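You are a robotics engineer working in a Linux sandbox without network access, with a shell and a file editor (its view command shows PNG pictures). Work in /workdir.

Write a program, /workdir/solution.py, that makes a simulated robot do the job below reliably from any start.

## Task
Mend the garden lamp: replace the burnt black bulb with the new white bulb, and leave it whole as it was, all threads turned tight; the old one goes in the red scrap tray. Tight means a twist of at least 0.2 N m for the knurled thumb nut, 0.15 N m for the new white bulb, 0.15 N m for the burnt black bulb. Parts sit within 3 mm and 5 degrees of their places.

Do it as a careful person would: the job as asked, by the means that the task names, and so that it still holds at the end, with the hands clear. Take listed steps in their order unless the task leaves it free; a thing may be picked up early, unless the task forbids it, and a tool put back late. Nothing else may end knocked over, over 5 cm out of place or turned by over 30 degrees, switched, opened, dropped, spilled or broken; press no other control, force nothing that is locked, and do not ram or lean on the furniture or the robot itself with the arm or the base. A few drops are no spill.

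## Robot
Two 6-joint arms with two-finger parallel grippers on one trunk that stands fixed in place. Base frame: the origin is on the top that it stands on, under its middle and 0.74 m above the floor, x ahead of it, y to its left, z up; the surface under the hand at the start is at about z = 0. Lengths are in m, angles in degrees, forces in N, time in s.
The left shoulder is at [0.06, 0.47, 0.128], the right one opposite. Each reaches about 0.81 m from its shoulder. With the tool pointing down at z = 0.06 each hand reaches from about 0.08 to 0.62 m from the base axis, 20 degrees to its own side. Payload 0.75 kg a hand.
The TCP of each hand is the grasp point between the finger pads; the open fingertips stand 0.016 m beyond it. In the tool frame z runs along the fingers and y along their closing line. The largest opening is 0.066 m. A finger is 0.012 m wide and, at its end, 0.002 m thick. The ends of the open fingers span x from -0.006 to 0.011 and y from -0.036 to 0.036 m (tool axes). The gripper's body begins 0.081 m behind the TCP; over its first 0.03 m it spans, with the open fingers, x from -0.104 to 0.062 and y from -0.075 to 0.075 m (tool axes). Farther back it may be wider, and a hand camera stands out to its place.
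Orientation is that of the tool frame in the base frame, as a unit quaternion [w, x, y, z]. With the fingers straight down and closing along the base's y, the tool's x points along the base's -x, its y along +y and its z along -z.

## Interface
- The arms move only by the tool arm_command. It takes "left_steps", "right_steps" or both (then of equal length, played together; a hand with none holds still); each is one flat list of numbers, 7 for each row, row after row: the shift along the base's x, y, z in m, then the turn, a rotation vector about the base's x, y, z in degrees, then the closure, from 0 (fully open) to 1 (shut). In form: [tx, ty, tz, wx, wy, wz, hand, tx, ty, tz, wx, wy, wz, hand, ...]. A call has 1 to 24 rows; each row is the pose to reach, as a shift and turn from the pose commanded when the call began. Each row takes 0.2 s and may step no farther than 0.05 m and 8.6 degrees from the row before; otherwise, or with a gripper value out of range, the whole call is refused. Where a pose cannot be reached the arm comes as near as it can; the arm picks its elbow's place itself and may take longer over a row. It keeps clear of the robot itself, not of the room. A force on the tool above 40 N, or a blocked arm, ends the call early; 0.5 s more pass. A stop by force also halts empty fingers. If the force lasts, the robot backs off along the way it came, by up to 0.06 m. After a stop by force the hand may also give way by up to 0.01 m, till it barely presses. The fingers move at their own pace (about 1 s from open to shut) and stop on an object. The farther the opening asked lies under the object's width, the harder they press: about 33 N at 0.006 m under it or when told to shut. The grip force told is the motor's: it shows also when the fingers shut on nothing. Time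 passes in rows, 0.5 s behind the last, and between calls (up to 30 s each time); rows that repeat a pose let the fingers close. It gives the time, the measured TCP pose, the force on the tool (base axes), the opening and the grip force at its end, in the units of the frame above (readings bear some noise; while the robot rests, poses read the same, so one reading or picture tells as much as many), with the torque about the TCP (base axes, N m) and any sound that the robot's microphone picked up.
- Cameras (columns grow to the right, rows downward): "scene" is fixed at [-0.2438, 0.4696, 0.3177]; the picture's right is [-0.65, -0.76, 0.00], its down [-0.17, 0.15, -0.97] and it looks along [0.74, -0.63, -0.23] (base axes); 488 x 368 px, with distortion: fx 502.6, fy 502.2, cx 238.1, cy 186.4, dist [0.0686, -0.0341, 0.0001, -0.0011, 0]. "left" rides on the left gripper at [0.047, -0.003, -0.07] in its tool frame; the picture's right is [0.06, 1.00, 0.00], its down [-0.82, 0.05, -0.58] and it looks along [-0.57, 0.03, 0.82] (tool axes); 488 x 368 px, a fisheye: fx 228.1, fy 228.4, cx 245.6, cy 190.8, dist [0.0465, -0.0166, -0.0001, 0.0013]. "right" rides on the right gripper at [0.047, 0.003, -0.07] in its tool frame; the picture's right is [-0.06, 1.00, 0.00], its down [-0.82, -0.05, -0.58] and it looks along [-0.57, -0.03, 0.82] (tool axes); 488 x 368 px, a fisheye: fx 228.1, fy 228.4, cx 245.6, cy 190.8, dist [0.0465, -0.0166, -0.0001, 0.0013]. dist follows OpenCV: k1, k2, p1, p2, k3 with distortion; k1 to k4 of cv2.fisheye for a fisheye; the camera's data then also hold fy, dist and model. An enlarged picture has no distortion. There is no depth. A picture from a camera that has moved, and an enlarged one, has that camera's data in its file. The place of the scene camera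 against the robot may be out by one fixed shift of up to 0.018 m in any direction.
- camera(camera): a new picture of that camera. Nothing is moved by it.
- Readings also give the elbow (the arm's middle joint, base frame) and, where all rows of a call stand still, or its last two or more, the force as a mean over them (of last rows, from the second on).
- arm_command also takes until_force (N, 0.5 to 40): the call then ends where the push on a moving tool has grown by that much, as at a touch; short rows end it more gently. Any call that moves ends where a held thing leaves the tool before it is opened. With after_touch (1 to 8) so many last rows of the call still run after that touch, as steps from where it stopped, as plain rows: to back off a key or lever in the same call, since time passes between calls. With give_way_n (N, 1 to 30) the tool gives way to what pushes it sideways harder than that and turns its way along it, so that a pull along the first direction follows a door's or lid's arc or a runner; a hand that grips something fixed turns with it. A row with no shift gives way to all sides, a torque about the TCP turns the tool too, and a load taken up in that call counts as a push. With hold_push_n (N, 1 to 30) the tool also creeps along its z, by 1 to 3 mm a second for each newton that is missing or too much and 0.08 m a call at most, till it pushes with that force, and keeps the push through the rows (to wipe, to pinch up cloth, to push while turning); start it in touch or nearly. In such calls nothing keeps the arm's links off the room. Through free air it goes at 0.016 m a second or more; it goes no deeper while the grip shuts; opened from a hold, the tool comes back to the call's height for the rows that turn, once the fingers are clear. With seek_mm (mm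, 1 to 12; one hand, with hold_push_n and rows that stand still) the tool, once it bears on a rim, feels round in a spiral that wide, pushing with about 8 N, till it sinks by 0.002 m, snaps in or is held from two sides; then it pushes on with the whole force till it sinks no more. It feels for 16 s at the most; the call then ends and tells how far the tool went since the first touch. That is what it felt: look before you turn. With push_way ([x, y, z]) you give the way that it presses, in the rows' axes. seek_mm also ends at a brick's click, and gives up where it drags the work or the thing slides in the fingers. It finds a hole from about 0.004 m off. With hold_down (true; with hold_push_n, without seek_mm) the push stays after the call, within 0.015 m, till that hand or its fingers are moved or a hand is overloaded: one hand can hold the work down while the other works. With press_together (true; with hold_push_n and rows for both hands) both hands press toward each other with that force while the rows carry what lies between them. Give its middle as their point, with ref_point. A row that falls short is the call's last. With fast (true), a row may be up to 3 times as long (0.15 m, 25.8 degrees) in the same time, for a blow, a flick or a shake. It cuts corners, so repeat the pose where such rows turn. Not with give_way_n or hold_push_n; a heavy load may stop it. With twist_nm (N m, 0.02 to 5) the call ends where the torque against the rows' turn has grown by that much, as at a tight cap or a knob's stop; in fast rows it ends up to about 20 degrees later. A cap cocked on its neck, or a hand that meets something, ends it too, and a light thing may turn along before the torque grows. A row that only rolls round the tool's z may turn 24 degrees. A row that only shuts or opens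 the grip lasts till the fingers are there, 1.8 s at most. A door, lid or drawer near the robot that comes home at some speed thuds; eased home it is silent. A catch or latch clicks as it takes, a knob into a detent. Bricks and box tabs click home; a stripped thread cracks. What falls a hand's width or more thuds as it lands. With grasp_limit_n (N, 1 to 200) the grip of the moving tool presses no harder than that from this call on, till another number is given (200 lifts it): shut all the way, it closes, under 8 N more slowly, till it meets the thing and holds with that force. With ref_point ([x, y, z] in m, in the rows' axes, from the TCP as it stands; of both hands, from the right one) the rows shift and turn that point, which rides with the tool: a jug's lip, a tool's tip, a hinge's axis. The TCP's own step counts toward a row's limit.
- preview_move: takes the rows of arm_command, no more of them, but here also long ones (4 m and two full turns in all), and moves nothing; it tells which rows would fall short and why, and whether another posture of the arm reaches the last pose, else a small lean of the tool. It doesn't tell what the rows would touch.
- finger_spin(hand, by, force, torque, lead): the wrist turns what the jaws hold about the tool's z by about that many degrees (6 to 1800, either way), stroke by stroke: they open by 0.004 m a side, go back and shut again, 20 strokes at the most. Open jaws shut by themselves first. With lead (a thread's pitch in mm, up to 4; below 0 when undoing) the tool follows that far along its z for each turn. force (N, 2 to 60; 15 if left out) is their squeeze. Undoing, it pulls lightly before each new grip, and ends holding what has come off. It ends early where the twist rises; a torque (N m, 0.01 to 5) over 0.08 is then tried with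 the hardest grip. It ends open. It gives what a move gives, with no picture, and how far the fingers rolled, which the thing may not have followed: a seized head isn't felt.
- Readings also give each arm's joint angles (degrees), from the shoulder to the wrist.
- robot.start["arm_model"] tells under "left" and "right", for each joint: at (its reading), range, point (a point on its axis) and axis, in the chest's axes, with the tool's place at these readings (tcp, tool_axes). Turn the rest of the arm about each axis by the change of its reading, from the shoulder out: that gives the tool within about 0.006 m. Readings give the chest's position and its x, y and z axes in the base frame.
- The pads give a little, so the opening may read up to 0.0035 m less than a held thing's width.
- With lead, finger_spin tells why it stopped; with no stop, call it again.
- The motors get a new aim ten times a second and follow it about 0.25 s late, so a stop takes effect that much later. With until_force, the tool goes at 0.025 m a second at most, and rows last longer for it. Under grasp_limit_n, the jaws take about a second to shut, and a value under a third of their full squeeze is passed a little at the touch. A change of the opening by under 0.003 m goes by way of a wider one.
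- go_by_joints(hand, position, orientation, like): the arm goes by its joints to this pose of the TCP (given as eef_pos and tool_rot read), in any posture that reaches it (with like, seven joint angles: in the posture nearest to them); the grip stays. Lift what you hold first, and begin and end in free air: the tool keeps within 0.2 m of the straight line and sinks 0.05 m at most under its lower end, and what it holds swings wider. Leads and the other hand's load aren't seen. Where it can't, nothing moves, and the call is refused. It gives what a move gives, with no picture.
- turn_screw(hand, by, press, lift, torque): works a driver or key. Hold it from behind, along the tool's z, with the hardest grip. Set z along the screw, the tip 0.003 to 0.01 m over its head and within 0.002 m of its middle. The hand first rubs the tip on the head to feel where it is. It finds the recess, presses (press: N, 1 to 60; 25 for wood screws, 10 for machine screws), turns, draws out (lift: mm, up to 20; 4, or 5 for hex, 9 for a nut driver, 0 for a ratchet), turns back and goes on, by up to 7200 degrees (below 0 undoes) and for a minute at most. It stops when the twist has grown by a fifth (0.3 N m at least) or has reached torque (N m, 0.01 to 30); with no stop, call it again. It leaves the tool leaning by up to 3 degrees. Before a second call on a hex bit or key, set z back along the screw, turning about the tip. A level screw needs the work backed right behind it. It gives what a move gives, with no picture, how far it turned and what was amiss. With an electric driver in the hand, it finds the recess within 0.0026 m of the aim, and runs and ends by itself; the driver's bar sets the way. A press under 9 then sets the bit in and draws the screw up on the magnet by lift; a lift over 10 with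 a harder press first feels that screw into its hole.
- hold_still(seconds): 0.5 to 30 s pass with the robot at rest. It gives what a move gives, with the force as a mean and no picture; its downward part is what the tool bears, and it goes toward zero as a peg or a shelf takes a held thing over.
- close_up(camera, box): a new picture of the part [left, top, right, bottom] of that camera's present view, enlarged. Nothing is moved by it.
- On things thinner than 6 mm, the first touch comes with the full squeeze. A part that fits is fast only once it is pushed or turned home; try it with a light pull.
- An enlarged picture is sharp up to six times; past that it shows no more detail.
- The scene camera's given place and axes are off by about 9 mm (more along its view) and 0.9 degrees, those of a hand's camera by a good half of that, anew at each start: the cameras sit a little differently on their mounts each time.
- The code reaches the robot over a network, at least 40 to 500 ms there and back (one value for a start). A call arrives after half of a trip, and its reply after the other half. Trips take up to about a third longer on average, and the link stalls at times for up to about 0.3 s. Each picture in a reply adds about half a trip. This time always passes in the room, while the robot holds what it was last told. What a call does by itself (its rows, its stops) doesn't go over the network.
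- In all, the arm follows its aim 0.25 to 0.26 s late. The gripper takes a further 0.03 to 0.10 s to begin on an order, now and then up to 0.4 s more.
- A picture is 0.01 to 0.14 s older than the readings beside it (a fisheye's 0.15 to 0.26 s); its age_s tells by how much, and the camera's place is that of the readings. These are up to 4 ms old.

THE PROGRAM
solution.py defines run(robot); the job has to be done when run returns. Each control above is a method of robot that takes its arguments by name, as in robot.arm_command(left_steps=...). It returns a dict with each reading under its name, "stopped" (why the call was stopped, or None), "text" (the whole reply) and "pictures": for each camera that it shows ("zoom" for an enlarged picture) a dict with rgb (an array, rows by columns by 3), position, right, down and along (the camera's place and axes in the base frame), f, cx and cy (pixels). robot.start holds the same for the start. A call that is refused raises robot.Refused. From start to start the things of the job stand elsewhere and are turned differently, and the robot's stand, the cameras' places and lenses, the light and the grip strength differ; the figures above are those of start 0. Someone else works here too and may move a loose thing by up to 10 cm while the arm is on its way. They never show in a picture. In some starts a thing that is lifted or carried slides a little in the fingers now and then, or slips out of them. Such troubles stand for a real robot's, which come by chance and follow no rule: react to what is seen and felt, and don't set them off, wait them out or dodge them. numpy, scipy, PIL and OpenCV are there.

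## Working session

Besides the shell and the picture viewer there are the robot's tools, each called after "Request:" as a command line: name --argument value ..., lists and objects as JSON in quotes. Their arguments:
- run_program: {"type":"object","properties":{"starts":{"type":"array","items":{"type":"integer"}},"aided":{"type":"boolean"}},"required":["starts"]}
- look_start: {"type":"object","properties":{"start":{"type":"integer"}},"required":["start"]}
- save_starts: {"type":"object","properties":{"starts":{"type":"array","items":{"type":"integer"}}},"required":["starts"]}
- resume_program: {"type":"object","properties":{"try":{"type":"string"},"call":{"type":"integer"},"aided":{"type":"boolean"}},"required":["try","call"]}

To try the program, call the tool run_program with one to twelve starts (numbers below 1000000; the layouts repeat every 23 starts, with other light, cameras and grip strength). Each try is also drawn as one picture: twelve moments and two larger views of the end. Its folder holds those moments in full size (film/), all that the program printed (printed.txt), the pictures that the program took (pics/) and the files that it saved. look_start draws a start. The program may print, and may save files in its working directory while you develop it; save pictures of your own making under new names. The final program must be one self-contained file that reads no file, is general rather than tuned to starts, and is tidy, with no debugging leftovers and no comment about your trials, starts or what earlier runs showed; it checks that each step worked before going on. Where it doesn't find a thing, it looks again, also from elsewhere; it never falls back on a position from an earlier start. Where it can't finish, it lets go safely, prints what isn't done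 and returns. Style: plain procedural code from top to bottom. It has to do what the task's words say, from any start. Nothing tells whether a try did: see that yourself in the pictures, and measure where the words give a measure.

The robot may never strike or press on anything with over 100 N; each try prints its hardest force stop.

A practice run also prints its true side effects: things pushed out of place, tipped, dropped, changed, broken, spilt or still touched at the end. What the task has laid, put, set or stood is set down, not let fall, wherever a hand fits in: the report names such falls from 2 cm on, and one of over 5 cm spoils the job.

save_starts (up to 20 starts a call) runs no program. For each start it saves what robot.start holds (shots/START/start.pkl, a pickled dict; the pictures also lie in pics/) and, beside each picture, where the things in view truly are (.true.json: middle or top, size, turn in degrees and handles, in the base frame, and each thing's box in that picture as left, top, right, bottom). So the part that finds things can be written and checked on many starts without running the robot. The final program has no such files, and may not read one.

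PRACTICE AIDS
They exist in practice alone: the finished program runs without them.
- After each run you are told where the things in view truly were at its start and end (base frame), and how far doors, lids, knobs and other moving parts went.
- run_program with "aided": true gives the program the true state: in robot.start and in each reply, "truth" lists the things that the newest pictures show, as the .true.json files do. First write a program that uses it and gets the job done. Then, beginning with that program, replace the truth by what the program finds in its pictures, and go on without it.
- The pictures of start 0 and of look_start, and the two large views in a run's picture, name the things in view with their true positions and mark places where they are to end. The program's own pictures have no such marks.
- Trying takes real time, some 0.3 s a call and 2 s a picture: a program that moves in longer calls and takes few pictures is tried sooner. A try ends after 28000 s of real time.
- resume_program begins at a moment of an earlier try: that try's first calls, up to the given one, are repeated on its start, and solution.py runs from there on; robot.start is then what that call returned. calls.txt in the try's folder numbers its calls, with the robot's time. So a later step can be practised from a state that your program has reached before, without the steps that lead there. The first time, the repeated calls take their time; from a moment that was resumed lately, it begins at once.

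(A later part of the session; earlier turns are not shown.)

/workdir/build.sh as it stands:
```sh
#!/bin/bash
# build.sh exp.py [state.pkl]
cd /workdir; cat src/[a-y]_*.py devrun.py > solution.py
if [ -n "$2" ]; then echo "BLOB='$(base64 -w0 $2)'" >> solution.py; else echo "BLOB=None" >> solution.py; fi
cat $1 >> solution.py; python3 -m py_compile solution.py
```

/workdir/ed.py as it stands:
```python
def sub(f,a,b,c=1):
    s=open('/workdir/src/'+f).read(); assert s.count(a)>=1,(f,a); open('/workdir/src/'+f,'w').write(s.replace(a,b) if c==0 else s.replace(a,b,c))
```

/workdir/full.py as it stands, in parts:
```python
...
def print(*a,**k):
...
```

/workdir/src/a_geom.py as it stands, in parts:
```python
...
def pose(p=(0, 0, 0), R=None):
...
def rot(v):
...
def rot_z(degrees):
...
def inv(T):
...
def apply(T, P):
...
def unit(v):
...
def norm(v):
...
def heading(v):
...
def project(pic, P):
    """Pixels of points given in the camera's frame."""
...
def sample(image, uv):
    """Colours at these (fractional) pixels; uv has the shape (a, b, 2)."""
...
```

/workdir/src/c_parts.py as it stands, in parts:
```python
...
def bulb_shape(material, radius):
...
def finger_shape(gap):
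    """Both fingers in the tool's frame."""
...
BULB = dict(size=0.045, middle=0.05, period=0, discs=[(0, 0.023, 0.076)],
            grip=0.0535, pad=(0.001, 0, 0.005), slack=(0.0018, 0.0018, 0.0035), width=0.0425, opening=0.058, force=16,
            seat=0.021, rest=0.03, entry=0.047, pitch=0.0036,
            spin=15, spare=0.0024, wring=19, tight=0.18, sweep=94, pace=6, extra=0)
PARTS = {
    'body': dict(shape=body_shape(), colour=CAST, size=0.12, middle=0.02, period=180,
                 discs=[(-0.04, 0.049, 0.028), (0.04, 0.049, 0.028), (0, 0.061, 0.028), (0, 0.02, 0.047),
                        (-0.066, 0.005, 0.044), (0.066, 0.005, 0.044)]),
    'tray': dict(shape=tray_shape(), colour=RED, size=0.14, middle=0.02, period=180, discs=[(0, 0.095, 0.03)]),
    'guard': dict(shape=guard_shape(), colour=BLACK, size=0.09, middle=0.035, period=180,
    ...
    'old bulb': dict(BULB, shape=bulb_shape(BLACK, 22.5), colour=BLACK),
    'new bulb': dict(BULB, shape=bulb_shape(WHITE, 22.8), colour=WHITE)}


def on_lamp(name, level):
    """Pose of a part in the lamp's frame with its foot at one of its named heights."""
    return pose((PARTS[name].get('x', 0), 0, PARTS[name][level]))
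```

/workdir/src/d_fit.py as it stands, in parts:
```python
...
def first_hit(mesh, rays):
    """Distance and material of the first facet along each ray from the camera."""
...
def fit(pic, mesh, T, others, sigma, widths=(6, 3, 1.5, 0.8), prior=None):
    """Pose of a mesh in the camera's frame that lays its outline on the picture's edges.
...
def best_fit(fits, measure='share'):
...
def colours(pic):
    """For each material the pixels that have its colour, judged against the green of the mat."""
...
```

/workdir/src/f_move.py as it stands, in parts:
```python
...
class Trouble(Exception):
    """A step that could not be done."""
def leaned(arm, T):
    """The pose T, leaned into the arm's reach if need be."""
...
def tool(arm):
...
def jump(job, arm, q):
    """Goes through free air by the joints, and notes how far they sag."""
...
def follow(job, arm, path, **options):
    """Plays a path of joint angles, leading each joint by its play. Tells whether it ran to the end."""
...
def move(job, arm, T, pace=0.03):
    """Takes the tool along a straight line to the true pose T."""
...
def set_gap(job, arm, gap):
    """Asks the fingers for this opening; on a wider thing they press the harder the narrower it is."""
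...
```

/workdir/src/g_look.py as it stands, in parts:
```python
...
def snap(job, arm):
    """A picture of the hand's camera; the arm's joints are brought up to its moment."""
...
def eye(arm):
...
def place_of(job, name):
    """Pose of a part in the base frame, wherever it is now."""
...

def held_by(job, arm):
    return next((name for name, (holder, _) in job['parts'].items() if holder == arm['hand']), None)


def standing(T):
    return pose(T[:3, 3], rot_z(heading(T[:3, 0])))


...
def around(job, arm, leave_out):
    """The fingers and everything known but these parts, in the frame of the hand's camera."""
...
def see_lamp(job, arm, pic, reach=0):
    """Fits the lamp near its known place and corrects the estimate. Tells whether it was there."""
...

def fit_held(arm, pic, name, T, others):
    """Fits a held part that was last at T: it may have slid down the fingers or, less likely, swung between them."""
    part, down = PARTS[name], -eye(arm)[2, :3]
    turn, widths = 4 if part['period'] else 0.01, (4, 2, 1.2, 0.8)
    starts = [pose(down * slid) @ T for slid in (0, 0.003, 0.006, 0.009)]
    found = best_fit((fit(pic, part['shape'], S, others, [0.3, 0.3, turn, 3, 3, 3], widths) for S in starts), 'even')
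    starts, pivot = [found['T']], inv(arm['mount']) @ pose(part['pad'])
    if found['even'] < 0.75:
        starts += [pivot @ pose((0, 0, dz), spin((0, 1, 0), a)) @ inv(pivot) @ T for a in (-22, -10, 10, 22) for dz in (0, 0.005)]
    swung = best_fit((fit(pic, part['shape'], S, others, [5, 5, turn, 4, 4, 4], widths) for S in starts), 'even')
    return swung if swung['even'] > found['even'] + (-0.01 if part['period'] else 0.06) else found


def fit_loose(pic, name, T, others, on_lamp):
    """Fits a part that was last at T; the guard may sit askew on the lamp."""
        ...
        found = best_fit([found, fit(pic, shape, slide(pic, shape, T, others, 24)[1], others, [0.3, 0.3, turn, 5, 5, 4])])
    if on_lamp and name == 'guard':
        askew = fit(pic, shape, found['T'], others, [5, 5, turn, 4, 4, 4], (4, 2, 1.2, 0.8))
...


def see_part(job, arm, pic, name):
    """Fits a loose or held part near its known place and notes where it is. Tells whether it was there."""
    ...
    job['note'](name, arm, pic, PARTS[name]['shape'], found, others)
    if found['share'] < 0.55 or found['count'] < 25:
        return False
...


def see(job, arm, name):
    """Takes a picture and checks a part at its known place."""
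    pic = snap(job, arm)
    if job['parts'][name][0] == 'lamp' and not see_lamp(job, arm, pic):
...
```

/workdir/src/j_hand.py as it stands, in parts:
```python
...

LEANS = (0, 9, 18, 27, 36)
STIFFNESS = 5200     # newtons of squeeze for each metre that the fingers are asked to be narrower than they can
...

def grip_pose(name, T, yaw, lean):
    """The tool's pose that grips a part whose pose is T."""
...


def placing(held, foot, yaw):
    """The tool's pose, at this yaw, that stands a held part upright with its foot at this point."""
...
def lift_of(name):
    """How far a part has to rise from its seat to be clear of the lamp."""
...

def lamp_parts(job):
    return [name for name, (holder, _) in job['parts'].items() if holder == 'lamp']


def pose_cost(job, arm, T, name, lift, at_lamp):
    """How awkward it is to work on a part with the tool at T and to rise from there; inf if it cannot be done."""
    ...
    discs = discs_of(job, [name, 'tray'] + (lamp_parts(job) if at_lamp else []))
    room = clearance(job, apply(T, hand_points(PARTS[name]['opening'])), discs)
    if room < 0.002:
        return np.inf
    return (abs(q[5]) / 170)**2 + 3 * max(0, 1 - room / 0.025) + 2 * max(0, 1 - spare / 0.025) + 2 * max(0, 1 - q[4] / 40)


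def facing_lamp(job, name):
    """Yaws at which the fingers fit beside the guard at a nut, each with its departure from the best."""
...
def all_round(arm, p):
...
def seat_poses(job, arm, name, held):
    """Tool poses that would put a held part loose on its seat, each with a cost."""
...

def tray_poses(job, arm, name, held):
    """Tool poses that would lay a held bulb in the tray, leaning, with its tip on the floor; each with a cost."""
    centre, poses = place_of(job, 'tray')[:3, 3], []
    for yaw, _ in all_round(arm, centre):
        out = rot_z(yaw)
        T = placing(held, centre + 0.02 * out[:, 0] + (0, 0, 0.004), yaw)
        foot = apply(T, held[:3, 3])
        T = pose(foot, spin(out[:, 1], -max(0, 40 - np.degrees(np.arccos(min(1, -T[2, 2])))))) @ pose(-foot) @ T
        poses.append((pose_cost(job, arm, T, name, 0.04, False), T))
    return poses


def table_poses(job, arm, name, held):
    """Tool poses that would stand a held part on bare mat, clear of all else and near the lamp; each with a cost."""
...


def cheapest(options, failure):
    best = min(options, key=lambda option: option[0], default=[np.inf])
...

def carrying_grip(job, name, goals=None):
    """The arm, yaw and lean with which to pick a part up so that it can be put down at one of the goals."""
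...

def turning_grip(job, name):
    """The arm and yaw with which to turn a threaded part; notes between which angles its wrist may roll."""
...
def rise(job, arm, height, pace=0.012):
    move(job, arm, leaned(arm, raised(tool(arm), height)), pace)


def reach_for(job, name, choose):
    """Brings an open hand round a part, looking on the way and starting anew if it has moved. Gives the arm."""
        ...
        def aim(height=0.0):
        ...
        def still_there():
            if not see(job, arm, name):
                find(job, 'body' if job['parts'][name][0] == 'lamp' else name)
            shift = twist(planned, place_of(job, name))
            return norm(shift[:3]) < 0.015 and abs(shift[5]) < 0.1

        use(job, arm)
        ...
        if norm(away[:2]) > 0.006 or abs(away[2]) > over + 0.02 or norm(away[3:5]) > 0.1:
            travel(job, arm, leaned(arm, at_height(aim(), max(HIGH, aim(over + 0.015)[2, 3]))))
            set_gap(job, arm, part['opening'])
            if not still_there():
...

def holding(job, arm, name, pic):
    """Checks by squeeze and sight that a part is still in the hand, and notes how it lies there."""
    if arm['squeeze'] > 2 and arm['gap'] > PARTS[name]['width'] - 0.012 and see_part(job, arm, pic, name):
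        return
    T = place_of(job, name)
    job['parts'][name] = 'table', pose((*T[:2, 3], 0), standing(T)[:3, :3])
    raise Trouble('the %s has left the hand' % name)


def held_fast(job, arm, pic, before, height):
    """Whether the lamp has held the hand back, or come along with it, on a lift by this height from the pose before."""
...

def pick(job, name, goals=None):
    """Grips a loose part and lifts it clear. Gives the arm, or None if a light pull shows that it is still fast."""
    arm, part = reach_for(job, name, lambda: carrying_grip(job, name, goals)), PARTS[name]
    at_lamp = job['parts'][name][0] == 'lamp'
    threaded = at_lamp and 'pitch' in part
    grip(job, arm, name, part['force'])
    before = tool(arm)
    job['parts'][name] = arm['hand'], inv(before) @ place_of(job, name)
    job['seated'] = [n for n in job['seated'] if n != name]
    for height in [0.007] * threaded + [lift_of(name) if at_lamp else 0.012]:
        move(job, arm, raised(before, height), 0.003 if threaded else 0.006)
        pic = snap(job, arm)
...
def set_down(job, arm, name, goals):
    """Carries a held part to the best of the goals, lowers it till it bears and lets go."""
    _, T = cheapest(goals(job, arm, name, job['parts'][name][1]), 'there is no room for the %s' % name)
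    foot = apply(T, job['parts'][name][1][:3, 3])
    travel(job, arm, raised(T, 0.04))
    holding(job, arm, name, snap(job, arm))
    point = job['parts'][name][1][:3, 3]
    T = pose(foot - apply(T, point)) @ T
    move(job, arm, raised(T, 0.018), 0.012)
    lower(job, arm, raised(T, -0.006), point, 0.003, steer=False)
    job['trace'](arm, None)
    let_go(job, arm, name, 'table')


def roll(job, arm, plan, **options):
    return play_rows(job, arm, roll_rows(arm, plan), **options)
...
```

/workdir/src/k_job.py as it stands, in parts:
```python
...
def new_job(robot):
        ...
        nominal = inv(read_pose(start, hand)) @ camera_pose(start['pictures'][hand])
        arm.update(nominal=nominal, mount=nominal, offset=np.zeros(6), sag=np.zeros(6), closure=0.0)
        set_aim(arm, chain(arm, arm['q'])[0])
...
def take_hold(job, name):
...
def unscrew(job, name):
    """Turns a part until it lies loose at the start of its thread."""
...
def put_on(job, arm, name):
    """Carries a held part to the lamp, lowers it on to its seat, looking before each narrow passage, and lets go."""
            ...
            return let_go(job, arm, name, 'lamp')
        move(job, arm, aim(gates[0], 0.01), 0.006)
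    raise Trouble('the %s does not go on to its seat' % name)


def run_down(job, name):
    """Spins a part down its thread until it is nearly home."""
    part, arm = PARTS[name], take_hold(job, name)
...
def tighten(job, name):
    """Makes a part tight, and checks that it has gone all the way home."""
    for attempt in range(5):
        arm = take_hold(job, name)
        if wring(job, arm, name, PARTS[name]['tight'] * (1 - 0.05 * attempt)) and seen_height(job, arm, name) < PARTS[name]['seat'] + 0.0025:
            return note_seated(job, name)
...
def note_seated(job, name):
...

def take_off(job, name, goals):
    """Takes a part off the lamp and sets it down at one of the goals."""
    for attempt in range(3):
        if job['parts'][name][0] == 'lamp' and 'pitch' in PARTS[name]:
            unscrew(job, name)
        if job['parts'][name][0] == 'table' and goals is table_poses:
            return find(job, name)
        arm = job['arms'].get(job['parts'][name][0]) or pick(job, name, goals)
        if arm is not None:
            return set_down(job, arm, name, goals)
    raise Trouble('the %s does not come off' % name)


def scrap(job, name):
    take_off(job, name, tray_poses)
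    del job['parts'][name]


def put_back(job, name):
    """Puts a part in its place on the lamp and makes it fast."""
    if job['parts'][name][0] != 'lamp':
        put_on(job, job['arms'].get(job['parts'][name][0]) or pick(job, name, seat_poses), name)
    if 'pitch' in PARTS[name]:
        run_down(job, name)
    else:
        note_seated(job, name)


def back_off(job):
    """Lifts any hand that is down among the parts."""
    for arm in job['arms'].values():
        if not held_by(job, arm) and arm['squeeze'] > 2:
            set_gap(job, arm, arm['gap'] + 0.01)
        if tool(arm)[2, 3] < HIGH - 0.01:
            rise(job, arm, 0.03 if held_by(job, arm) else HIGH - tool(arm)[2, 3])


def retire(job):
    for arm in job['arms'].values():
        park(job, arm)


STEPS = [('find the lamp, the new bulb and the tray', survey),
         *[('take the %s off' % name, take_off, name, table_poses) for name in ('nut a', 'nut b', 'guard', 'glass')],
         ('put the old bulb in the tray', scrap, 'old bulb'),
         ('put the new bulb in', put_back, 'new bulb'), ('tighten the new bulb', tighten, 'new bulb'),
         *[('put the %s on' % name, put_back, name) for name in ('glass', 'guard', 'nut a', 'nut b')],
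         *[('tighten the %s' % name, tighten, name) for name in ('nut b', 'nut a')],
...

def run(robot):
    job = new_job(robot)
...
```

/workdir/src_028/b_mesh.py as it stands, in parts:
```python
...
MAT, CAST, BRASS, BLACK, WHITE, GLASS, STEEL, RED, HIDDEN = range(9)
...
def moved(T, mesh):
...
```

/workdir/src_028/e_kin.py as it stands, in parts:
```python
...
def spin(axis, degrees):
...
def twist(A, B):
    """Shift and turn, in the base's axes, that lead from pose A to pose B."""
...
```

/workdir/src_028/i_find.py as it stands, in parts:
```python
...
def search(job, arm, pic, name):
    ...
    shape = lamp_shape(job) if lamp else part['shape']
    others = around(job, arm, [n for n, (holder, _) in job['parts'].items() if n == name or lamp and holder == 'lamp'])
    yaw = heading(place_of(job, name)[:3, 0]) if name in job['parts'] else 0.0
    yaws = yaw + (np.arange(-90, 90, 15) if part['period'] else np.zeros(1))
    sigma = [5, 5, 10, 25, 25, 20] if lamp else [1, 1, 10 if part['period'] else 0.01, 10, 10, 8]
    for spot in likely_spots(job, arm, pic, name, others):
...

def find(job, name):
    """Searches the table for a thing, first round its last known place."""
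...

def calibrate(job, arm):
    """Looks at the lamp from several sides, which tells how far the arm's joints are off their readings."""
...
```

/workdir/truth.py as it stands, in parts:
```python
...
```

```bash
cd /workdir && python3 - <<'E'
from ed import sub
def between(f,a,b,new):
    s=open('src/'+f).read(); i=s.index(a); j=s.index(b,i) if b else len(s)
    open('src/'+f,'w').write(s[:i]+new+s[j:])
# ---- parts
sub('c_parts.py',"""    'new bulb': dict(BULB, shape=bulb_shape(WHITE, 22.8), colour=WHITE)}
""","""    'new bulb': dict(BULB, shape=bulb_shape(WHITE, 22.8), colour=WHITE)}

# A bulb that has fallen over counts as a thing of its own, with its foot under the globe and its x toward the cap.
LYING = pose((0.0523, 0, 0.0116), rot((0, np.radians(-78), 0)))
PARTS.update({'fallen ' + name: dict({key: PARTS[name][key] for key in ('colour', 'size', 'pad', 'slack', 'width', 'opening', 'force')},
                                     shape=moved(LYING, PARTS[name]['shape']), middle=0.023, period=360, grip=0.0227,
                                     discs=[(0, 0.023, 0.046), (0.038, 0.016, 0.03)])
              for name in ('old bulb', 'new bulb')})
""")
# ---- look
between('g_look.py','def fit_held','def fit_loose','''def fit_held(arm, pic, name, T, others):
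    """Fits a held part that was last at T. It may have slid down the fingers; the guard, or a part that was knocked, may also have swung."""
    part, down = PARTS[name], -eye(arm)[2, :3]
    turn, widths = 4 if part['period'] else 0.01, (4, 2, 1.2, 0.8)
    starts = [pose(down * slid) @ T for slid in (0, 0.003, 0.006, 0.009)]
    found = best_fit((fit(pic, part['shape'], S, others, [0.3, 0.3, turn, 3, 3, 3], widths) for S in starts), 'even')
    starts, pivot = [found['T']] * (name == 'guard' or arm['knocked']), inv(arm['mount']) @ pose(part['pad'])
    if found['even'] < (0.8 if arm['knocked'] else 0.6):
        starts += [pivot @ pose((0, 0, dz), spin((0, 1, 0), a)) @ inv(pivot) @ T for a in (-22, -10, 10, 22) for dz in (0, 0.005)]
    swung = best_fit([found] + [fit(pic, part['shape'], S, others, [5, 5, turn, 4, 4, 4], widths) for S in starts], 'even')
    return swung if name == 'guard' or swung['even'] > found['even'] + 0.06 else found


''')
sub('g_look.py',"def fit_loose(pic, name, T, others, on_lamp):","def fit_loose(pic, name, T, others, at_lamp):")
sub('g_look.py',"if on_lamp and name == 'guard':","if at_lamp and name == 'guard':")
sub('g_look.py','''def held_by(job, arm):''','''def holder_of(job, name):
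    """'table', 'lamp' or a hand; None for a bulb that has fallen over, or a thing that is not yet found."""
    return job['parts'][name][0] if name in job['parts'] else None


def held_by(job, arm):''')
# ---- find
sub('i_find.py',"yaws = yaw + (np.arange(-90, 90, 15) if part['period'] else np.zeros(1))","yaws = yaw + np.arange(0, part['period'] or 1, 15)")
sub('i_find.py',"""    others = around(job, arm, [n for n, (holder, _) in job['parts'].items() if n == name or lamp and holder == 'lamp'])
    yaw = heading(place_of(job, name)[:3, 0]) if name in job['parts'] else 0.0
    yaws = yaw + np.arange(0, part['period'] or 1, 15)
""","""    others = around(job, arm, lamp_parts(job) if lamp else [name, name.replace('fallen ', '')])
    yaw = heading(place_of(job, name)[:3, 0]) if name in job['parts'] else 0.0
    yaws = yaw - part['period'] / 2 + np.arange(0, part['period'] or 1, 15)
""")
between('i_find.py','def find(job','def calibrate','''def on_seat(job, arm, pic, name):
    """Looks whether a loose part lies in its place on the lamp, and notes it if so."""
    if 'rest' not in PARTS[name] or not see_lamp(job, arm, pic):
        return False
    before, job['parts'][name] = job['parts'][name], ('lamp', on_lamp(name, 'rest'))
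    if see_part(job, arm, pic, name, 0.7) and norm(job['parts'][name][1][:2, 3] - on_lamp(name, 'rest')[:2, 3]) < 0.005:
        return True
    job['parts'][name] = before
    return False


def find(job, name):
    """Searches for a thing, first round its last known place: standing on the table, on its seat, or fallen over."""
    busy = [arm for arm in job['arms'].values() if held_by(job, arm)]
    views = [(job['arms'][hand], np.array([x, y, 0]), 0.24, turn) for turn in (0, 50) for hand, x, y in TOUR]
    near_lamp = name in job['parts'] and norm(place_of(job, name)[:2, 3] - job['lamp'][:2, 3]) < 0.1
    if name in job['parts']:
        last = place_of(job, name)[:3, 3]
        arm = min(busy or job['arms'].values(), key=lambda a: norm(tool(a)[:3, 3] - last))
        views.sort(key=lambda v: norm(v[1] - last) + 0.1 * (v[0] is not arm) + 0.3 * bool(v[3]))
        views = [(arm, last, 0.2, turn) for turn in (0, 80, -80)] + views
    for arm, spot, height, turn in views:
        pic = view_from(job, arm, spot, height, turn) if not busy or arm is busy[0] else None
        if pic is None:
            continue
        if near_lamp and on_seat(job, arm, pic, name):
            return
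        if search(job, arm, pic, name) and (name != 'body' or see_lamp(job, arm, pic, 10)):
            return
        if 'fallen ' + name in PARTS and search(job, arm, pic, 'fallen ' + name):
            job['parts'].pop(name, None)
            return
    raise Trouble('the %s is not to be found' % name)


def locate(job, arm, name):
    """Looks at a part and searches for it if it is not there. It is a trouble if it has fallen over, or off the lamp."""
    holder, pic = holder_of(job, name), snap(job, arm)
    if holder == 'lamp' and not see_lamp(job, arm, pic):
        find(job, 'body')
    elif name not in job['seated'] and not see_part(job, arm, pic, name):
        find(job, name)
    if holder_of(job, name) != holder:
        raise Trouble('the %s has fallen' % name)


''')
sub('g_look.py','def see_part(job, arm, pic, name):','def see_part(job, arm, pic, name, least=0.55):')
sub('g_look.py',"if found['share'] < 0.55 or found['count'] < 25:","if found['share'] < least or found['count'] < 25:")
between('g_look.py','\n\ndef see(job',None,'')
sub('g_look.py','''def standing(T):''','''def lamp_parts(job):
    return [name for name in job['parts'] if holder_of(job, name) == 'lamp']


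def standing(T):''')
sub('j_hand.py','''def lamp_parts(job):
    return [name for name, (holder, _) in job['parts'].items() if holder == 'lamp']


''','')
# ---- hand
sub('j_hand.py',"LEANS = (0, 9, 18, 27, 36)","LEANS = (0, 9, 18, 27, 36, 45)")
sub('j_hand.py','''    room = clearance(job, apply(T, hand_points(PARTS[name]['opening'])), discs)
    if room < 0.002:
        return np.inf
    return (abs(q[5]) / 170)**2 + 3 * max(0, 1 - room / 0.025) + 2 * max(0, 1 - spare / 0.025) + 2 * max(0, 1 - q[4] / 40)
''','''    points = apply(T, hand_points(PARTS[name]['opening']))
    room = clearance(job, points, discs)
    if room < 0.002 or points[:, 2].min() < 0:
        return np.inf
    blind = not at_lamp and not job['mat'][cell_of(points[points[:, 2] < 0.035])].all()
    return ((abs(q[5]) / 170)**2 + 3 * max(0, 1 - room / 0.025) + 2 * max(0, 1 - spare / 0.025) + 2 * max(0, 1 - q[4] / 40)
            + 8 * blind + max(0, lean_of(T) - 40) / 2)
''')
sub('j_hand.py','''def grip_pose(name''','''def lean_of(T):
    return np.degrees(np.arccos(min(1, -T[2, 2])))


def grip_pose(name''')
between('j_hand.py','def tray_poses','def table_poses','''def tray_poses(job, arm, name, held):
    """Tool poses that would lay a held bulb in the tray, with its tip on the floor unless it is held lying; each with a cost."""
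    centre, upright_bulb, poses = place_of(job, 'tray')[:3, 3], 'pitch' in PARTS[name], []
    for yaw, _ in all_round(arm, centre):
        out = rot_z(yaw)
        T = placing(held, centre + 0.02 * upright_bulb * out[:, 0] + (0, 0, 0.004), yaw)
        foot = apply(T, held[:3, 3])
        T = pose(foot, spin(out[:, 1], -upright_bulb * max(0, 40 - lean_of(T)))) @ pose(-foot) @ T
        poses.append((pose_cost(job, arm, T, name, 0.04, False), T))
    return poses


''')
sub('j_hand.py','''def cheapest(options, failure):''','''def handy_poses(job, arm, name, held):
    """Tool poses that would lay a fallen bulb where it can be gripped aslant from the globe's end; each with a cost."""
    return [(cost + pose_cost(job, arm, grip_pose(name, T @ held, heading((T @ held)[:3, 0]), 45), name, 0.05, False), T)
            for cost, T in table_poses(job, arm, name, held)]


def cheapest(options, failure):''')
between('j_hand.py','def carrying_grip','def turning_grip','''def carrying_grips(job, name, goals):
    """Costs, arms, yaws and leans with which to pick a part up so that it can be put down at one of the goals."""
    T, at_lamp, options = standing(place_of(job, name)), holder_of(job, name) == 'lamp', []
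    for lean in LEANS:
        for arm in job['arms'].values():
            if name == 'guard':
                yaws = [(heading(T[:3, 0]) + a, 15 * (a % 180 == 0)) for a in (0, 90, 180, 270)]
            elif PARTS[name]['period']:
                yaws = [(heading(T[:3, 0]) + a, 0) for a in (0, 180)]
            else:
                yaws = facing_lamp(job, name) if at_lamp and 'x' in PARTS[name] else all_round(arm, T[:3, 3])
            onward = None
            for yaw, off in yaws:
                G = grip_pose(name, T, yaw, lean)
                cost = pose_cost(job, arm, G, name, lift_of(name) if at_lamp else 0.01, at_lamp)
                if cost < np.inf and (onward is None or 'pitch' not in PARTS[name]):
                    onward = min(c for c, _ in goals(job, arm, name, inv(G) @ T))
                away = min(1, norm(tool(arm)[:3, 3] - G[:3, 3]) / 0.3)
                options.append((cost + (onward or 0) + abs(off) / 10 + lean / 6 + away, arm, yaw, lean))
        if min(option[0] for option in options) < (lean + 9) / 6:
            break
    return options


''')
sub('j_hand.py','''            if not see(job, arm, name):
                find(job, 'body' if job['parts'][name][0] == 'lamp' else name)
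            shift = twist(planned, place_of(job, name))
            return norm(shift[:3]) < 0.015 and abs(shift[5]) < 0.1
''','''            before = tool(arm)
            locate(job, arm, name)
            shift = twist(planned, place_of(job, name))
            return norm(shift[:3]) < 0.015 and abs(shift[5]) < 0.1 and norm(twist(before, tool(arm))[:3]) < 0.005
''')
sub('j_hand.py','''            travel(job, arm, leaned(arm, at_height(aim(), max(HIGH, aim(over + 0.015)[2, 3]))))
''','''            back = max(0, HIGH - aim(over + 0.015)[2, 3]) / np.cos(np.radians(lean))
            travel(job, arm, leaned(arm, aim(over + 0.015) @ pose((0, 0, -back))))
''')
sub('j_hand.py','''    T = place_of(job, name)
    job['parts'][name] = 'table', pose((*T[:2, 3], 0), standing(T)[:3, :3])
    raise Trouble('the %s has left the hand' % name)
''','''    if arm['squeeze'] > 2 and abs(arm['gap'] - PARTS[name]['width']) < 0.006:
        return
    T = place_of(job, name)
    job['parts'][name] = 'table', pose((*T[:2, 3], 0), standing(T)[:3, :3])
    raise Trouble('the %s has left the hand' % name)
''')
sub('j_hand.py','''def pick(job, name, goals=None):
    """Grips a loose part and lifts it clear. Gives the arm, or None if a light pull shows that it is still fast."""
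    arm, part = reach_for(job, name, lambda: carrying_grip(job, name, goals)), PARTS[name]
    at_lamp = job['parts'][name][0] == 'lamp'
''','''def pick(job, name, goals):
    """Grips a loose part and lifts it clear. Gives the arm, or None if a light pull shows that it is still fast."""
    if holder_of(job, name) in job['arms']:
        return job['arms'][holder_of(job, name)]
    arm = reach_for(job, name, lambda: cheapest(carrying_grips(job, name, goals), 'no arm can carry the %s' % name)[1:])
    part, at_lamp, arm['knocked'] = PARTS[name], holder_of(job, name) == 'lamp', False
''')
sub('j_hand.py','''    _, T = cheapest(goals(job, arm, name, job['parts'][name][1]), 'there is no room for the %s' % name)
    foot = apply(T, job['parts'][name][1][:3, 3])
    travel(job, arm, raised(T, 0.04))
    holding(job, arm, name, snap(job, arm))
''','''    _, T = cheapest(goals(job, arm, name, job['parts'][name][1]), 'there is no room for the %s' % name)
    foot, tray = apply(T, job['parts'][name][1][:3, 3]), place_of(job, 'tray')
    if goals is tray_poses:
        pic = view_from(job, arm, tray[:3, 3], 0.18, 0, 0.03)
        if pic is None or not see_part(job, arm, pic, 'tray'):
            find(job, 'tray')
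        if norm(twist(tray, place_of(job, 'tray'))[:2]) > 0.015:
            raise Trouble('the tray has been moved')
    travel(job, arm, raised(T, 0.04))
    holding(job, arm, name, snap(job, arm))
''')
sub('j_hand.py','''def roll(job, arm, plan''','''def take_up(job, name):
    """Picks a fallen bulb up so that it can be turned upright, laying it handier first if the hand cannot get at it."""
    fallen = 'fallen ' + name

    def seats(job, arm, _, held):
        return seat_poses(job, arm, name, held @ LYING)

    if holder_of(job, fallen) != 'table' or min(option[0] for option in carrying_grips(job, fallen, seats)) > 17:
        set_down(job, pick(job, fallen, handy_poses), fallen, handy_poses)
    hand = pick(job, fallen, seats)['hand']
    job['parts'][name] = hand, job['parts'].pop(fallen)[1] @ LYING


def roll(job, arm, plan''')
sub('k_job.py',"sag=np.zeros(6), closure=0.0)","sag=np.zeros(6), closure=0.0, knocked=False)")
sub('k_job.py','''    if not see(job, arm, name):
        raise Trouble('the %s is not where it should be' % name)
''','''    locate(job, arm, name)
''')
sub('k_job.py','''        move(job, arm, aim(gates[0], 0.01), 0.006)
    raise Trouble''','''        move(job, arm, aim(gates[0], 0.01), 0.006)
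        if arm['knocked'] and 'bulb' not in name:
            set_down(job, arm, name, table_poses)
            break
        arm['knocked'] = True
    raise Trouble''')
between('k_job.py','def take_off','STEPS = [','''def take_off(job, name, goals):
    """Takes a part off the lamp and sets it down at one of the goals."""
    for attempt in range(3):
        if holder_of(job, name) == 'lamp' and 'pitch' in PARTS[name]:
            unscrew(job, name)
        arm = pick(job, name, goals)
        if arm is not None:
            set_down(job, arm, name, goals)
            return arm
    raise Trouble('the %s does not come off' % name)


def set_aside(job, name):
    """Takes a part off the lamp and stands it on the table."""
    if holder_of(job, name) == 'table':
        find(job, name)
    if holder_of(job, name) != 'table':
        locate(job, take_off(job, name, table_poses), name)


def black_in_tray(job, arm):
    """Looks into the tray and tells whether something as big and black as the old bulb lies there."""
    pic = view_from(job, arm, place_of(job, 'tray')[:3, 3], 0.2, 0, 0.02)
    if pic is None or not see_part(job, arm, pic, 'tray'):
        return False
    inside = np.stack(np.meshgrid(np.arange(-0.055, 0.056, 0.005), np.arange(-0.065, 0.066, 0.005), [0.022]), -1)[:, :, 0]
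    P, masks = apply(inv(eye(arm)) @ place_of(job, 'tray'), inside), colours(pic)
    black = sample((masks[BLACK] & ~masks[RED]).astype(np.float32), project(pic, P)) > 0.5
    bare = first_hit(moved(inv(arm['mount']), finger_shape(arm['gap'])), unit(P[black]))[0] > 1
    job['say']('black', bare.sum() * 0.005**2 * 1e4)
    return bare.sum() * 0.005**2 > 0.0007


def scrap(job, name):
    """Takes a bulb out of the lamp and lays it in the tray."""
    if name not in job['parts']:
        name = 'fallen ' + name
    arm = take_off(job, name, tray_poses)
    part = job['parts'].pop(name)
    if not any(black_in_tray(job, arm) for _ in range(2)):
        job['parts'][name] = part
        raise Trouble('the %s is not in the tray' % name)


def put_back(job, name):
    """Puts a part in its place on the lamp, and runs it down if it has a thread."""
    if name not in job['parts']:
        take_up(job, name)
    if 'pitch' in PARTS[name]:
        if holder_of(job, name) != 'lamp':
            put_on(job, pick(job, name, seat_poses), name)
        return run_down(job, name)
    arm = pick(job, name, seat_poses)
    put_on(job, arm, name)
    locate(job, arm, name)
    job['say']('sits', name, (job['parts'][name][1][:3, 3] - on_lamp(name, 'seat')[:3, 3]) * 1000)
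    if norm(job['parts'][name][1][:3, 3] - on_lamp(name, 'seat')[:3, 3]) > 0.004:
        raise Trouble('the %s does not sit in its place' % name)
    note_seated(job, name)


def back_off(job):
    """Lifts any hand that is down among the parts, and brings an arm with a twisted wrist back to its usual posture."""
    for arm in job['arms'].values():
        if not held_by(job, arm) and arm['squeeze'] > 2:
            set_gap(job, arm, arm['gap'] + 0.01)
        if tool(arm)[2, 3] < HIGH - 0.01:
            rise(job, arm, 0.03 if held_by(job, arm) else HIGH - tool(arm)[2, 3])
        if abs(arm['q'][3]) > 100 or arm['q'][4] < 5:
            rise(job, arm, 0.08)
            jump(job, arm, joints_for(arm, raised(standby(arm), 0.04)))


def retire(job):
    """Sets down whatever is still held and takes the hands away."""
    for arm in job['arms'].values():
        if held_by(job, arm):
            set_down(job, arm, held_by(job, arm), table_poses)
        park(job, arm)


''')
sub('k_job.py',"('take the %s off' % name, take_off, name, table_poses)","('take the %s off' % name, set_aside, name)")
sub('k_job.py','''    for attempt in range(5):
        arm = take_hold(job, name)
        if wring''','''    if holder_of(job, name) != 'lamp':
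        put_back(job, name)
    for attempt in range(5):
        arm = take_hold(job, name)
        if wring''')
between('k_job.py','def run(robot)',None,'''def succeeds(job, what, step, *arguments):
    """Tries a step up to five times."""
    for attempt in range(5):
        try:
            if attempt:
                back_off(job)
            step(job, *arguments)
            job['done'](what)
            return True
        except (Trouble, job['robot'].Refused) as trouble:
            print('Trouble while trying to %s: %s' % (what, trouble))
    return False


def run(robot):
    job = new_job(robot)
    for index, step in enumerate(STEPS):
        if not succeeds(job, *step):
            succeeds(job, *STEPS[-1])
            print('Not done:', '; '.join(step[0] for step in STEPS[index:]))
            return
    print('The lamp is mended.')
''')
sub('j_hand.py','''    move(job, arm, leaned(arm, raised(tool(arm), height)), pace)
''','''    """Goes straight up from whatever posture the arm is in, leaning the tool where the reach ends."""
    here, path = tool(arm), [arm['q'] + arm['offset']]
    for h in np.linspace(0, height, int(height / pace) + 2)[1:]:
        q = solve(arm, leaned(arm, raised(here, h)), path[-1])
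        path.append(path[-1] if q is None else q)
    follow(job, arm, [q - arm['offset'] for q in path[1:]])
''')
E
grep -n "see(job\|carrying_grip(\|job\['parts'\]\[name\]\[0\]" src/*.py; ./build.sh full.py; cat t15.py | head -60
```

```text
src/g_look.py:70:    return job['parts'][name][0] if name in job['parts'] else None
src/g_look.py:163:    holder, T, others = job['parts'][name][0], inv(eye(arm)) @ place_of(job, name), around(job, arm, [name])
from dev import *
from truth import things
import time,sys
np.set_printoptions(suppress=True,precision=1,linewidth=160)
class Rb: pass
def setup(s):
    r=Rb(); r.start=pickle.load(open(f'shots/{s}/start.pkl','rb')); t=things(s); job=new_job(r)
    g=t['wire lamp guard'][0]; job['lamp']=pose((*g['centre'][:2],0),rot_z(g['yaw']))
    for n,k in (('new bulb','new white bulb'),('tray','red scrap tray')):
        c=t[k][0] if k in t else dict(centre=[.32,-.32],yaw=-90)
        job['parts'][n]='table',pose((*c['centre'][:2],0),rot_z(c['yaw']))
    job['free'][:]=(CELLS[...,0]>0.08)&(CELLS[...,0]<0.55)&(abs(CELLS[...,1])<0.4)
    for k in ('bulb block','leaflet'):
        if k in t:
            c=t[k][0]; L=apply(inv(pose(c['centre'],rot_z(c['yaw']))),CELLS)
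            m=(abs(L[...,0])<c['size'][0]/2)&(abs(L[...,1])<c['size'][1]/2); job['free']&=~m
            if k=='leaflet':
                behind=np.cumsum(np.cumsum(m,axis=0)>0,axis=0)*CELL; job['hill']=ndimage.maximum_filter(np.minimum(1.55*behind,0.27),3)
    for a in job['arms'].values(): a['q']=joints_for(a,standby(a))
    return job
if __name__=='__main__':
  for s in range(23):
    job=setup(s); out=[]; t0=time.time()
    def tryit(tag,f):
        try: a,y,l=f(); out.append('%s:%s%d%s'%(tag,a['hand'][0],l,'w%d'%(a['window'][1]-a['window'][0]) if tag[0]=='t' else ''))
        except Trouble as e: out.append('%s:FAIL'%tag)
    for n in ('nut a','nut b'): tryit('t'+n[-1],lambda: turning_grip(job,n)); tryit('c'+n[-1],lambda: carrying_grip(job,n,table_poses))
    del job['parts']['nut a'],job['parts']['nut b']
    tryit('guard',lambda: carrying_grip(job,'guard',table_poses)); del job['parts']['guard']
    tryit('glass',lambda: carrying_grip(job,'glass',table_poses)); del job['parts']['glass']
    tryit('tb',lambda: turning_grip(job,'old bulb')); tryit('old',lambda: carrying_grip(job,'old bulb',tray_poses)); del job['parts']['old bulb']
    tryit('new',lambda: carrying_grip(job,'new bulb',seat_poses))
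    print(s,' '.join(out),job['lamp'][:2,3]*1000,place_of(job,'new bulb')[:2,3]*1000,round(time.time()-t0,1))
```

```bash
cd /workdir && cat >> ed.py <<'E'
def between(f,a,b,new):
    s=open('/workdir/src/'+f).read(); i=s.index(a); j=s.index(b,i) if b else len(s)
    open('/workdir/src/'+f,'w').write(s[:i]+new+s[j:])
E
python3 - <<'E'
from ed import sub,between
sub('j_hand.py','''    """Goes straight up from whatever posture the arm is in, leaning the tool where the reach ends."""
    here, path = tool(arm), [arm['q'] + arm['offset']]
    for h in np.linspace(0, height, int(height / pace) + 2)[1:]:
        q = solve(arm, leaned(arm, raised(here, h)), path[-1])
        path.append(path[-1] if q is None else q)
''','''    """Goes straight up from whatever posture the arm is in, leaning the tool where the reach ends."""
    here, path = tool(arm), [arm['q'] + arm['offset']]
    for h in np.linspace(0, height, int(height / pace) + 2)[1:]:
        with suppress(Trouble):
            q = solve(arm, leaned(arm, raised(here, h)), path[-1])
            path.append(path[-1] if q is None else q)
''')
between('j_hand.py','def holding','def held_fast','''def holding(job, arm, name, pic):
    """Checks by squeeze and gap that a part is still in the hand, and sees how it lies there."""
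    if arm['squeeze'] < 2 or arm['gap'] < PARTS[name]['width'] - 0.012:
        T = place_of(job, name)
        job['parts'][name] = 'table', pose((*T[:2, 3], 0), standing(T)[:3, :3])
        raise Trouble('the %s has left the hand' % name)
    see_part(job, arm, pic, name)


''')
sub('j_hand.py',"blind = not at_lamp and not job['mat']","blind = 'fallen' in name and not job['mat']")
sub('j_hand.py',"view_from(job, arm, tray[:3, 3], 0.18, 0, 0.03)","view_from(job, arm, tray[:3, 3], 0.18)")
sub('j_hand.py',"seats)) > 17:","seats)) > 13:")
sub('k_job.py','''def black_in_tray(job, arm):
    """Looks into the tray and tells whether something as big and black as the old bulb lies there."""
    pic = view_from(job, arm, place_of(job, 'tray')[:3, 3], 0.2, 0, 0.02)
    if pic is None or not see_part(job, arm, pic, 'tray'):
        return False
''','''def black_in_tray(job, arm, turn):
    """Looks into the tray and tells whether something as big and black as the old bulb lies there."""
    pic = view_from(job, arm, place_of(job, 'tray')[:3, 3], 0.18, turn, 0.02)
    if pic is None:
        return False
    see_part(job, arm, pic, 'tray')
''')
sub('k_job.py',"any(black_in_tray(job, arm) for _ in range(2))","any(black_in_tray(job, arm, turn) for turn in (0, 70, -70))")
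E
sed -i 's/carrying_grip(job,\([^)]*\))/cheapest(carrying_grips(job,\1),"")[1:]/g' t15.py
cat > t21.py <<'E'
# offline: fallen bulb options in the states of run 028
from tv import *
import time
rng=np.random.default_rng(0)
for run in sys.argv[1:]:
    n,job=pickle.load(open('runs/%s/state_s06.pkl'%run,'rb')); p=job['parts'].pop('new bulb')[1][:2,3]; out=[]; t0=time.time()
    f='fallen new bulb'
    def seats(job,arm,_,held): return seat_poses(job,arm,'new bulb',held@LYING)
    for k in range(6):
        while 1:
            a=rng.uniform(0,360); T=pose((*p,0))@pose(rot_z(a)[:,0]*rng.uniform(.05,.11),rot_z(a+180+rng.normal()*60)); job['parts'].pop(f,None)
            P=apply(T,[(0,0,0.01),(.04,0,0.01)])
            if clearance(job,P,discs_of(job,[]))>0.023 and job['mat'][cell_of(P)].all(): break
        job['parts'][f]='table',T
        o=min(carrying_grips(job,f,seats),key=lambda o:o[0]); s='%.0f%s%d'%(o[0],o[1]['hand'][0],o[3])
        if o[0]>13:
            o=min(carrying_grips(job,f,handy_poses),key=lambda o:o[0]); s+='>%.0f%s%d'%(o[0],o[1]['hand'][0],o[3])
            if o[0]<np.inf:
                held=inv(grip_pose(f,T,o[2],o[3]))@T; G=cheapest(handy_poses(job,o[1],f,held),'')[1]; job['parts'][f]='table',G@held
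                o=min(carrying_grips(job,f,seats),key=lambda o:o[0]); s+='>%.0f%s%d'%(o[0],o[1]['hand'][0],o[3])
        out.append(s)
    print(run,p*1000,out,round(time.time()-t0))
E
(python3 t21.py 028_start14 028_start7 028_start9 028_start10 028_start11 > o1.txt 2>&1 & python3 t21.py 028_start12 028_start13 028_start15 028_start17 028_start18 028_start19 > o2.txt 2>&1; wait); cat o1.txt o2.txt
```

```text
028_start14 [418.5 -26.4] ['20r9>10r0>8r36', '10r36', '30l9>10l9>9l36', '9l36', 'infl0>infl0', '13r27>10r0>8r36'] 9
028_start7 [242.8  21.1] ['20r9>9l0>9l36', 'infl0>14l27>9l36', '11r36', '30r9>10l9>9l36', '16r18>6l0>9l36', '11l36'] 12
028_start9 [161.3  -8.3] ['10l36', '36r18>12l27>9l36', '19r9>7l0>9l36', '36l18>12l18>9l36', 'infl0>22l45>9l36', '13l27'] 9
028_start10 [268.5 132.1] ['9r36', '9l36', '10r36', '10r36', '9l36', '9l36'] 1
028_start11 [243.6 127.5] ['12l27', '10l36', '17l36>8l0>11l36', '9r36', '9l36', '18l36>15l0>11l36'] 8
028_start12 [408.6  85.9] ['10r36', '34l18>12l18>9l36', '11r36', '33l18>10l18>9l36', '10r36', '17l18>7l0>9l36'] 5
028_start13 [199.6 -44.9] ['12l27', '9l36', 'infl0>infl0', 'infl0>14l27>8r36', '29l9>8l0>9l36', '10l36'] 5
028_start15 [352.5 110.1] ['21l27>14l0>9l36', '19r9>7l0>9l36', '8r36', '9r36', '18l36>14l0>9l36', '9l36'] 10
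028_start17 [402.5  95.1] ['29l9>9l9>10l36', 'infl0>5l0>9l36', '23l0>5l0>9l36', '28l9>6l0>9l36', '23l0>7l0>10l36', '31l9>8l0>9l36'] 11
028_start18 [321.3 -88.2] ['34r18>10r18>9r36', '20r9>7r0>9r36', '8l36', '10l36', '9r36', '9r36'] 5
028_start19 [408.8 215. ] ['9l36', '13l27>7l0>9l36', '10l36', '9l36', '17l18>9l0>9l36', '13l27'] 6
```

```bash
cd /workdir
cat src/[a-y]_*.py > /tmp/all.py; python3 -m pyflakes /tmp/all.py 2>&1 | head; python3 - <<'E'
import ast,builtins,symtable
src=open('/tmp/all.py').read(); t=symtable.symtable(src,'a','exec'); top={s.get_name() for s in t.get_symbols() if s.is_assigned() or s.is_imported() or s.is_namespace()}
used=set()
def walk(x):
    for s in x.get_symbols():
        if s.is_global() and s.is_referenced():
            used.add(s.get_name())
            if s.get_name() not in top and not hasattr(builtins,s.get_name()): print('undefined',s.get_name(),x.get_name())
    for c in x.get_children(): walk(c)
walk(t); print('unused',top-used)
E
python3 t15.py | cut -c1-110 | head -8; ./build.sh full.py
```

```text
python3.13: No module named pyflakes
unused {'run', 'set_aside'}
0 ta:r0w47 ca:r0 tb:r0w27 cb:r0 guard:r0 glass:r0 tb:r0w94 old:r0 new:r0 [ 365. -108.] [157.  60.] 4.8
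1 ta:r0w47 ca:r0 tb:l0w47 cb:l0 guard:l0 glass:r0 tb:l0w94 old:r0 new:r0 [232. -12.] [405.  -7.] 8.1
2 ta:r0w47 ca:r0 tb:l0w47 cb:l0 guard:l18 glass:r0 tb:r0w94 old:r0 new:r0 [228. -82.] [362. -50.] 7.0
3 ta:r0w47 ca:r0 tb:r0w47 cb:r0 guard:r0 glass:r0 tb:r0w94 old:r0 new:r0 [261. -99.] [251.  77.] 6.4
4 ta:r0w47 ca:r0 tb:l0w47 cb:l0 guard:r0 glass:r0 tb:r0w94 old:r0 new:l18 [308. -96.] [487.  94.] 5.1
5 ta:r0w47 ca:r0 tb:l0w47 cb:l0 guard:r0 glass:r0 tb:r0w94 old:r0 new:l0 [307.  -5.] [258. 205.] 7.4
6 ta:r0w47 ca:r0 tb:r0w47 cb:r0 guard:r0 glass:r0 tb:r0w94 old:r0 new:l27 [ 311. -131.] [458. 140.] 4.6
7 ta:r0w47 ca:r0 tb:r0w47 cb:r0 guard:r0 glass:r0 tb:r0w94 old:r0 new:r0 [ 364. -106.] [240.  20.] 4.2
```

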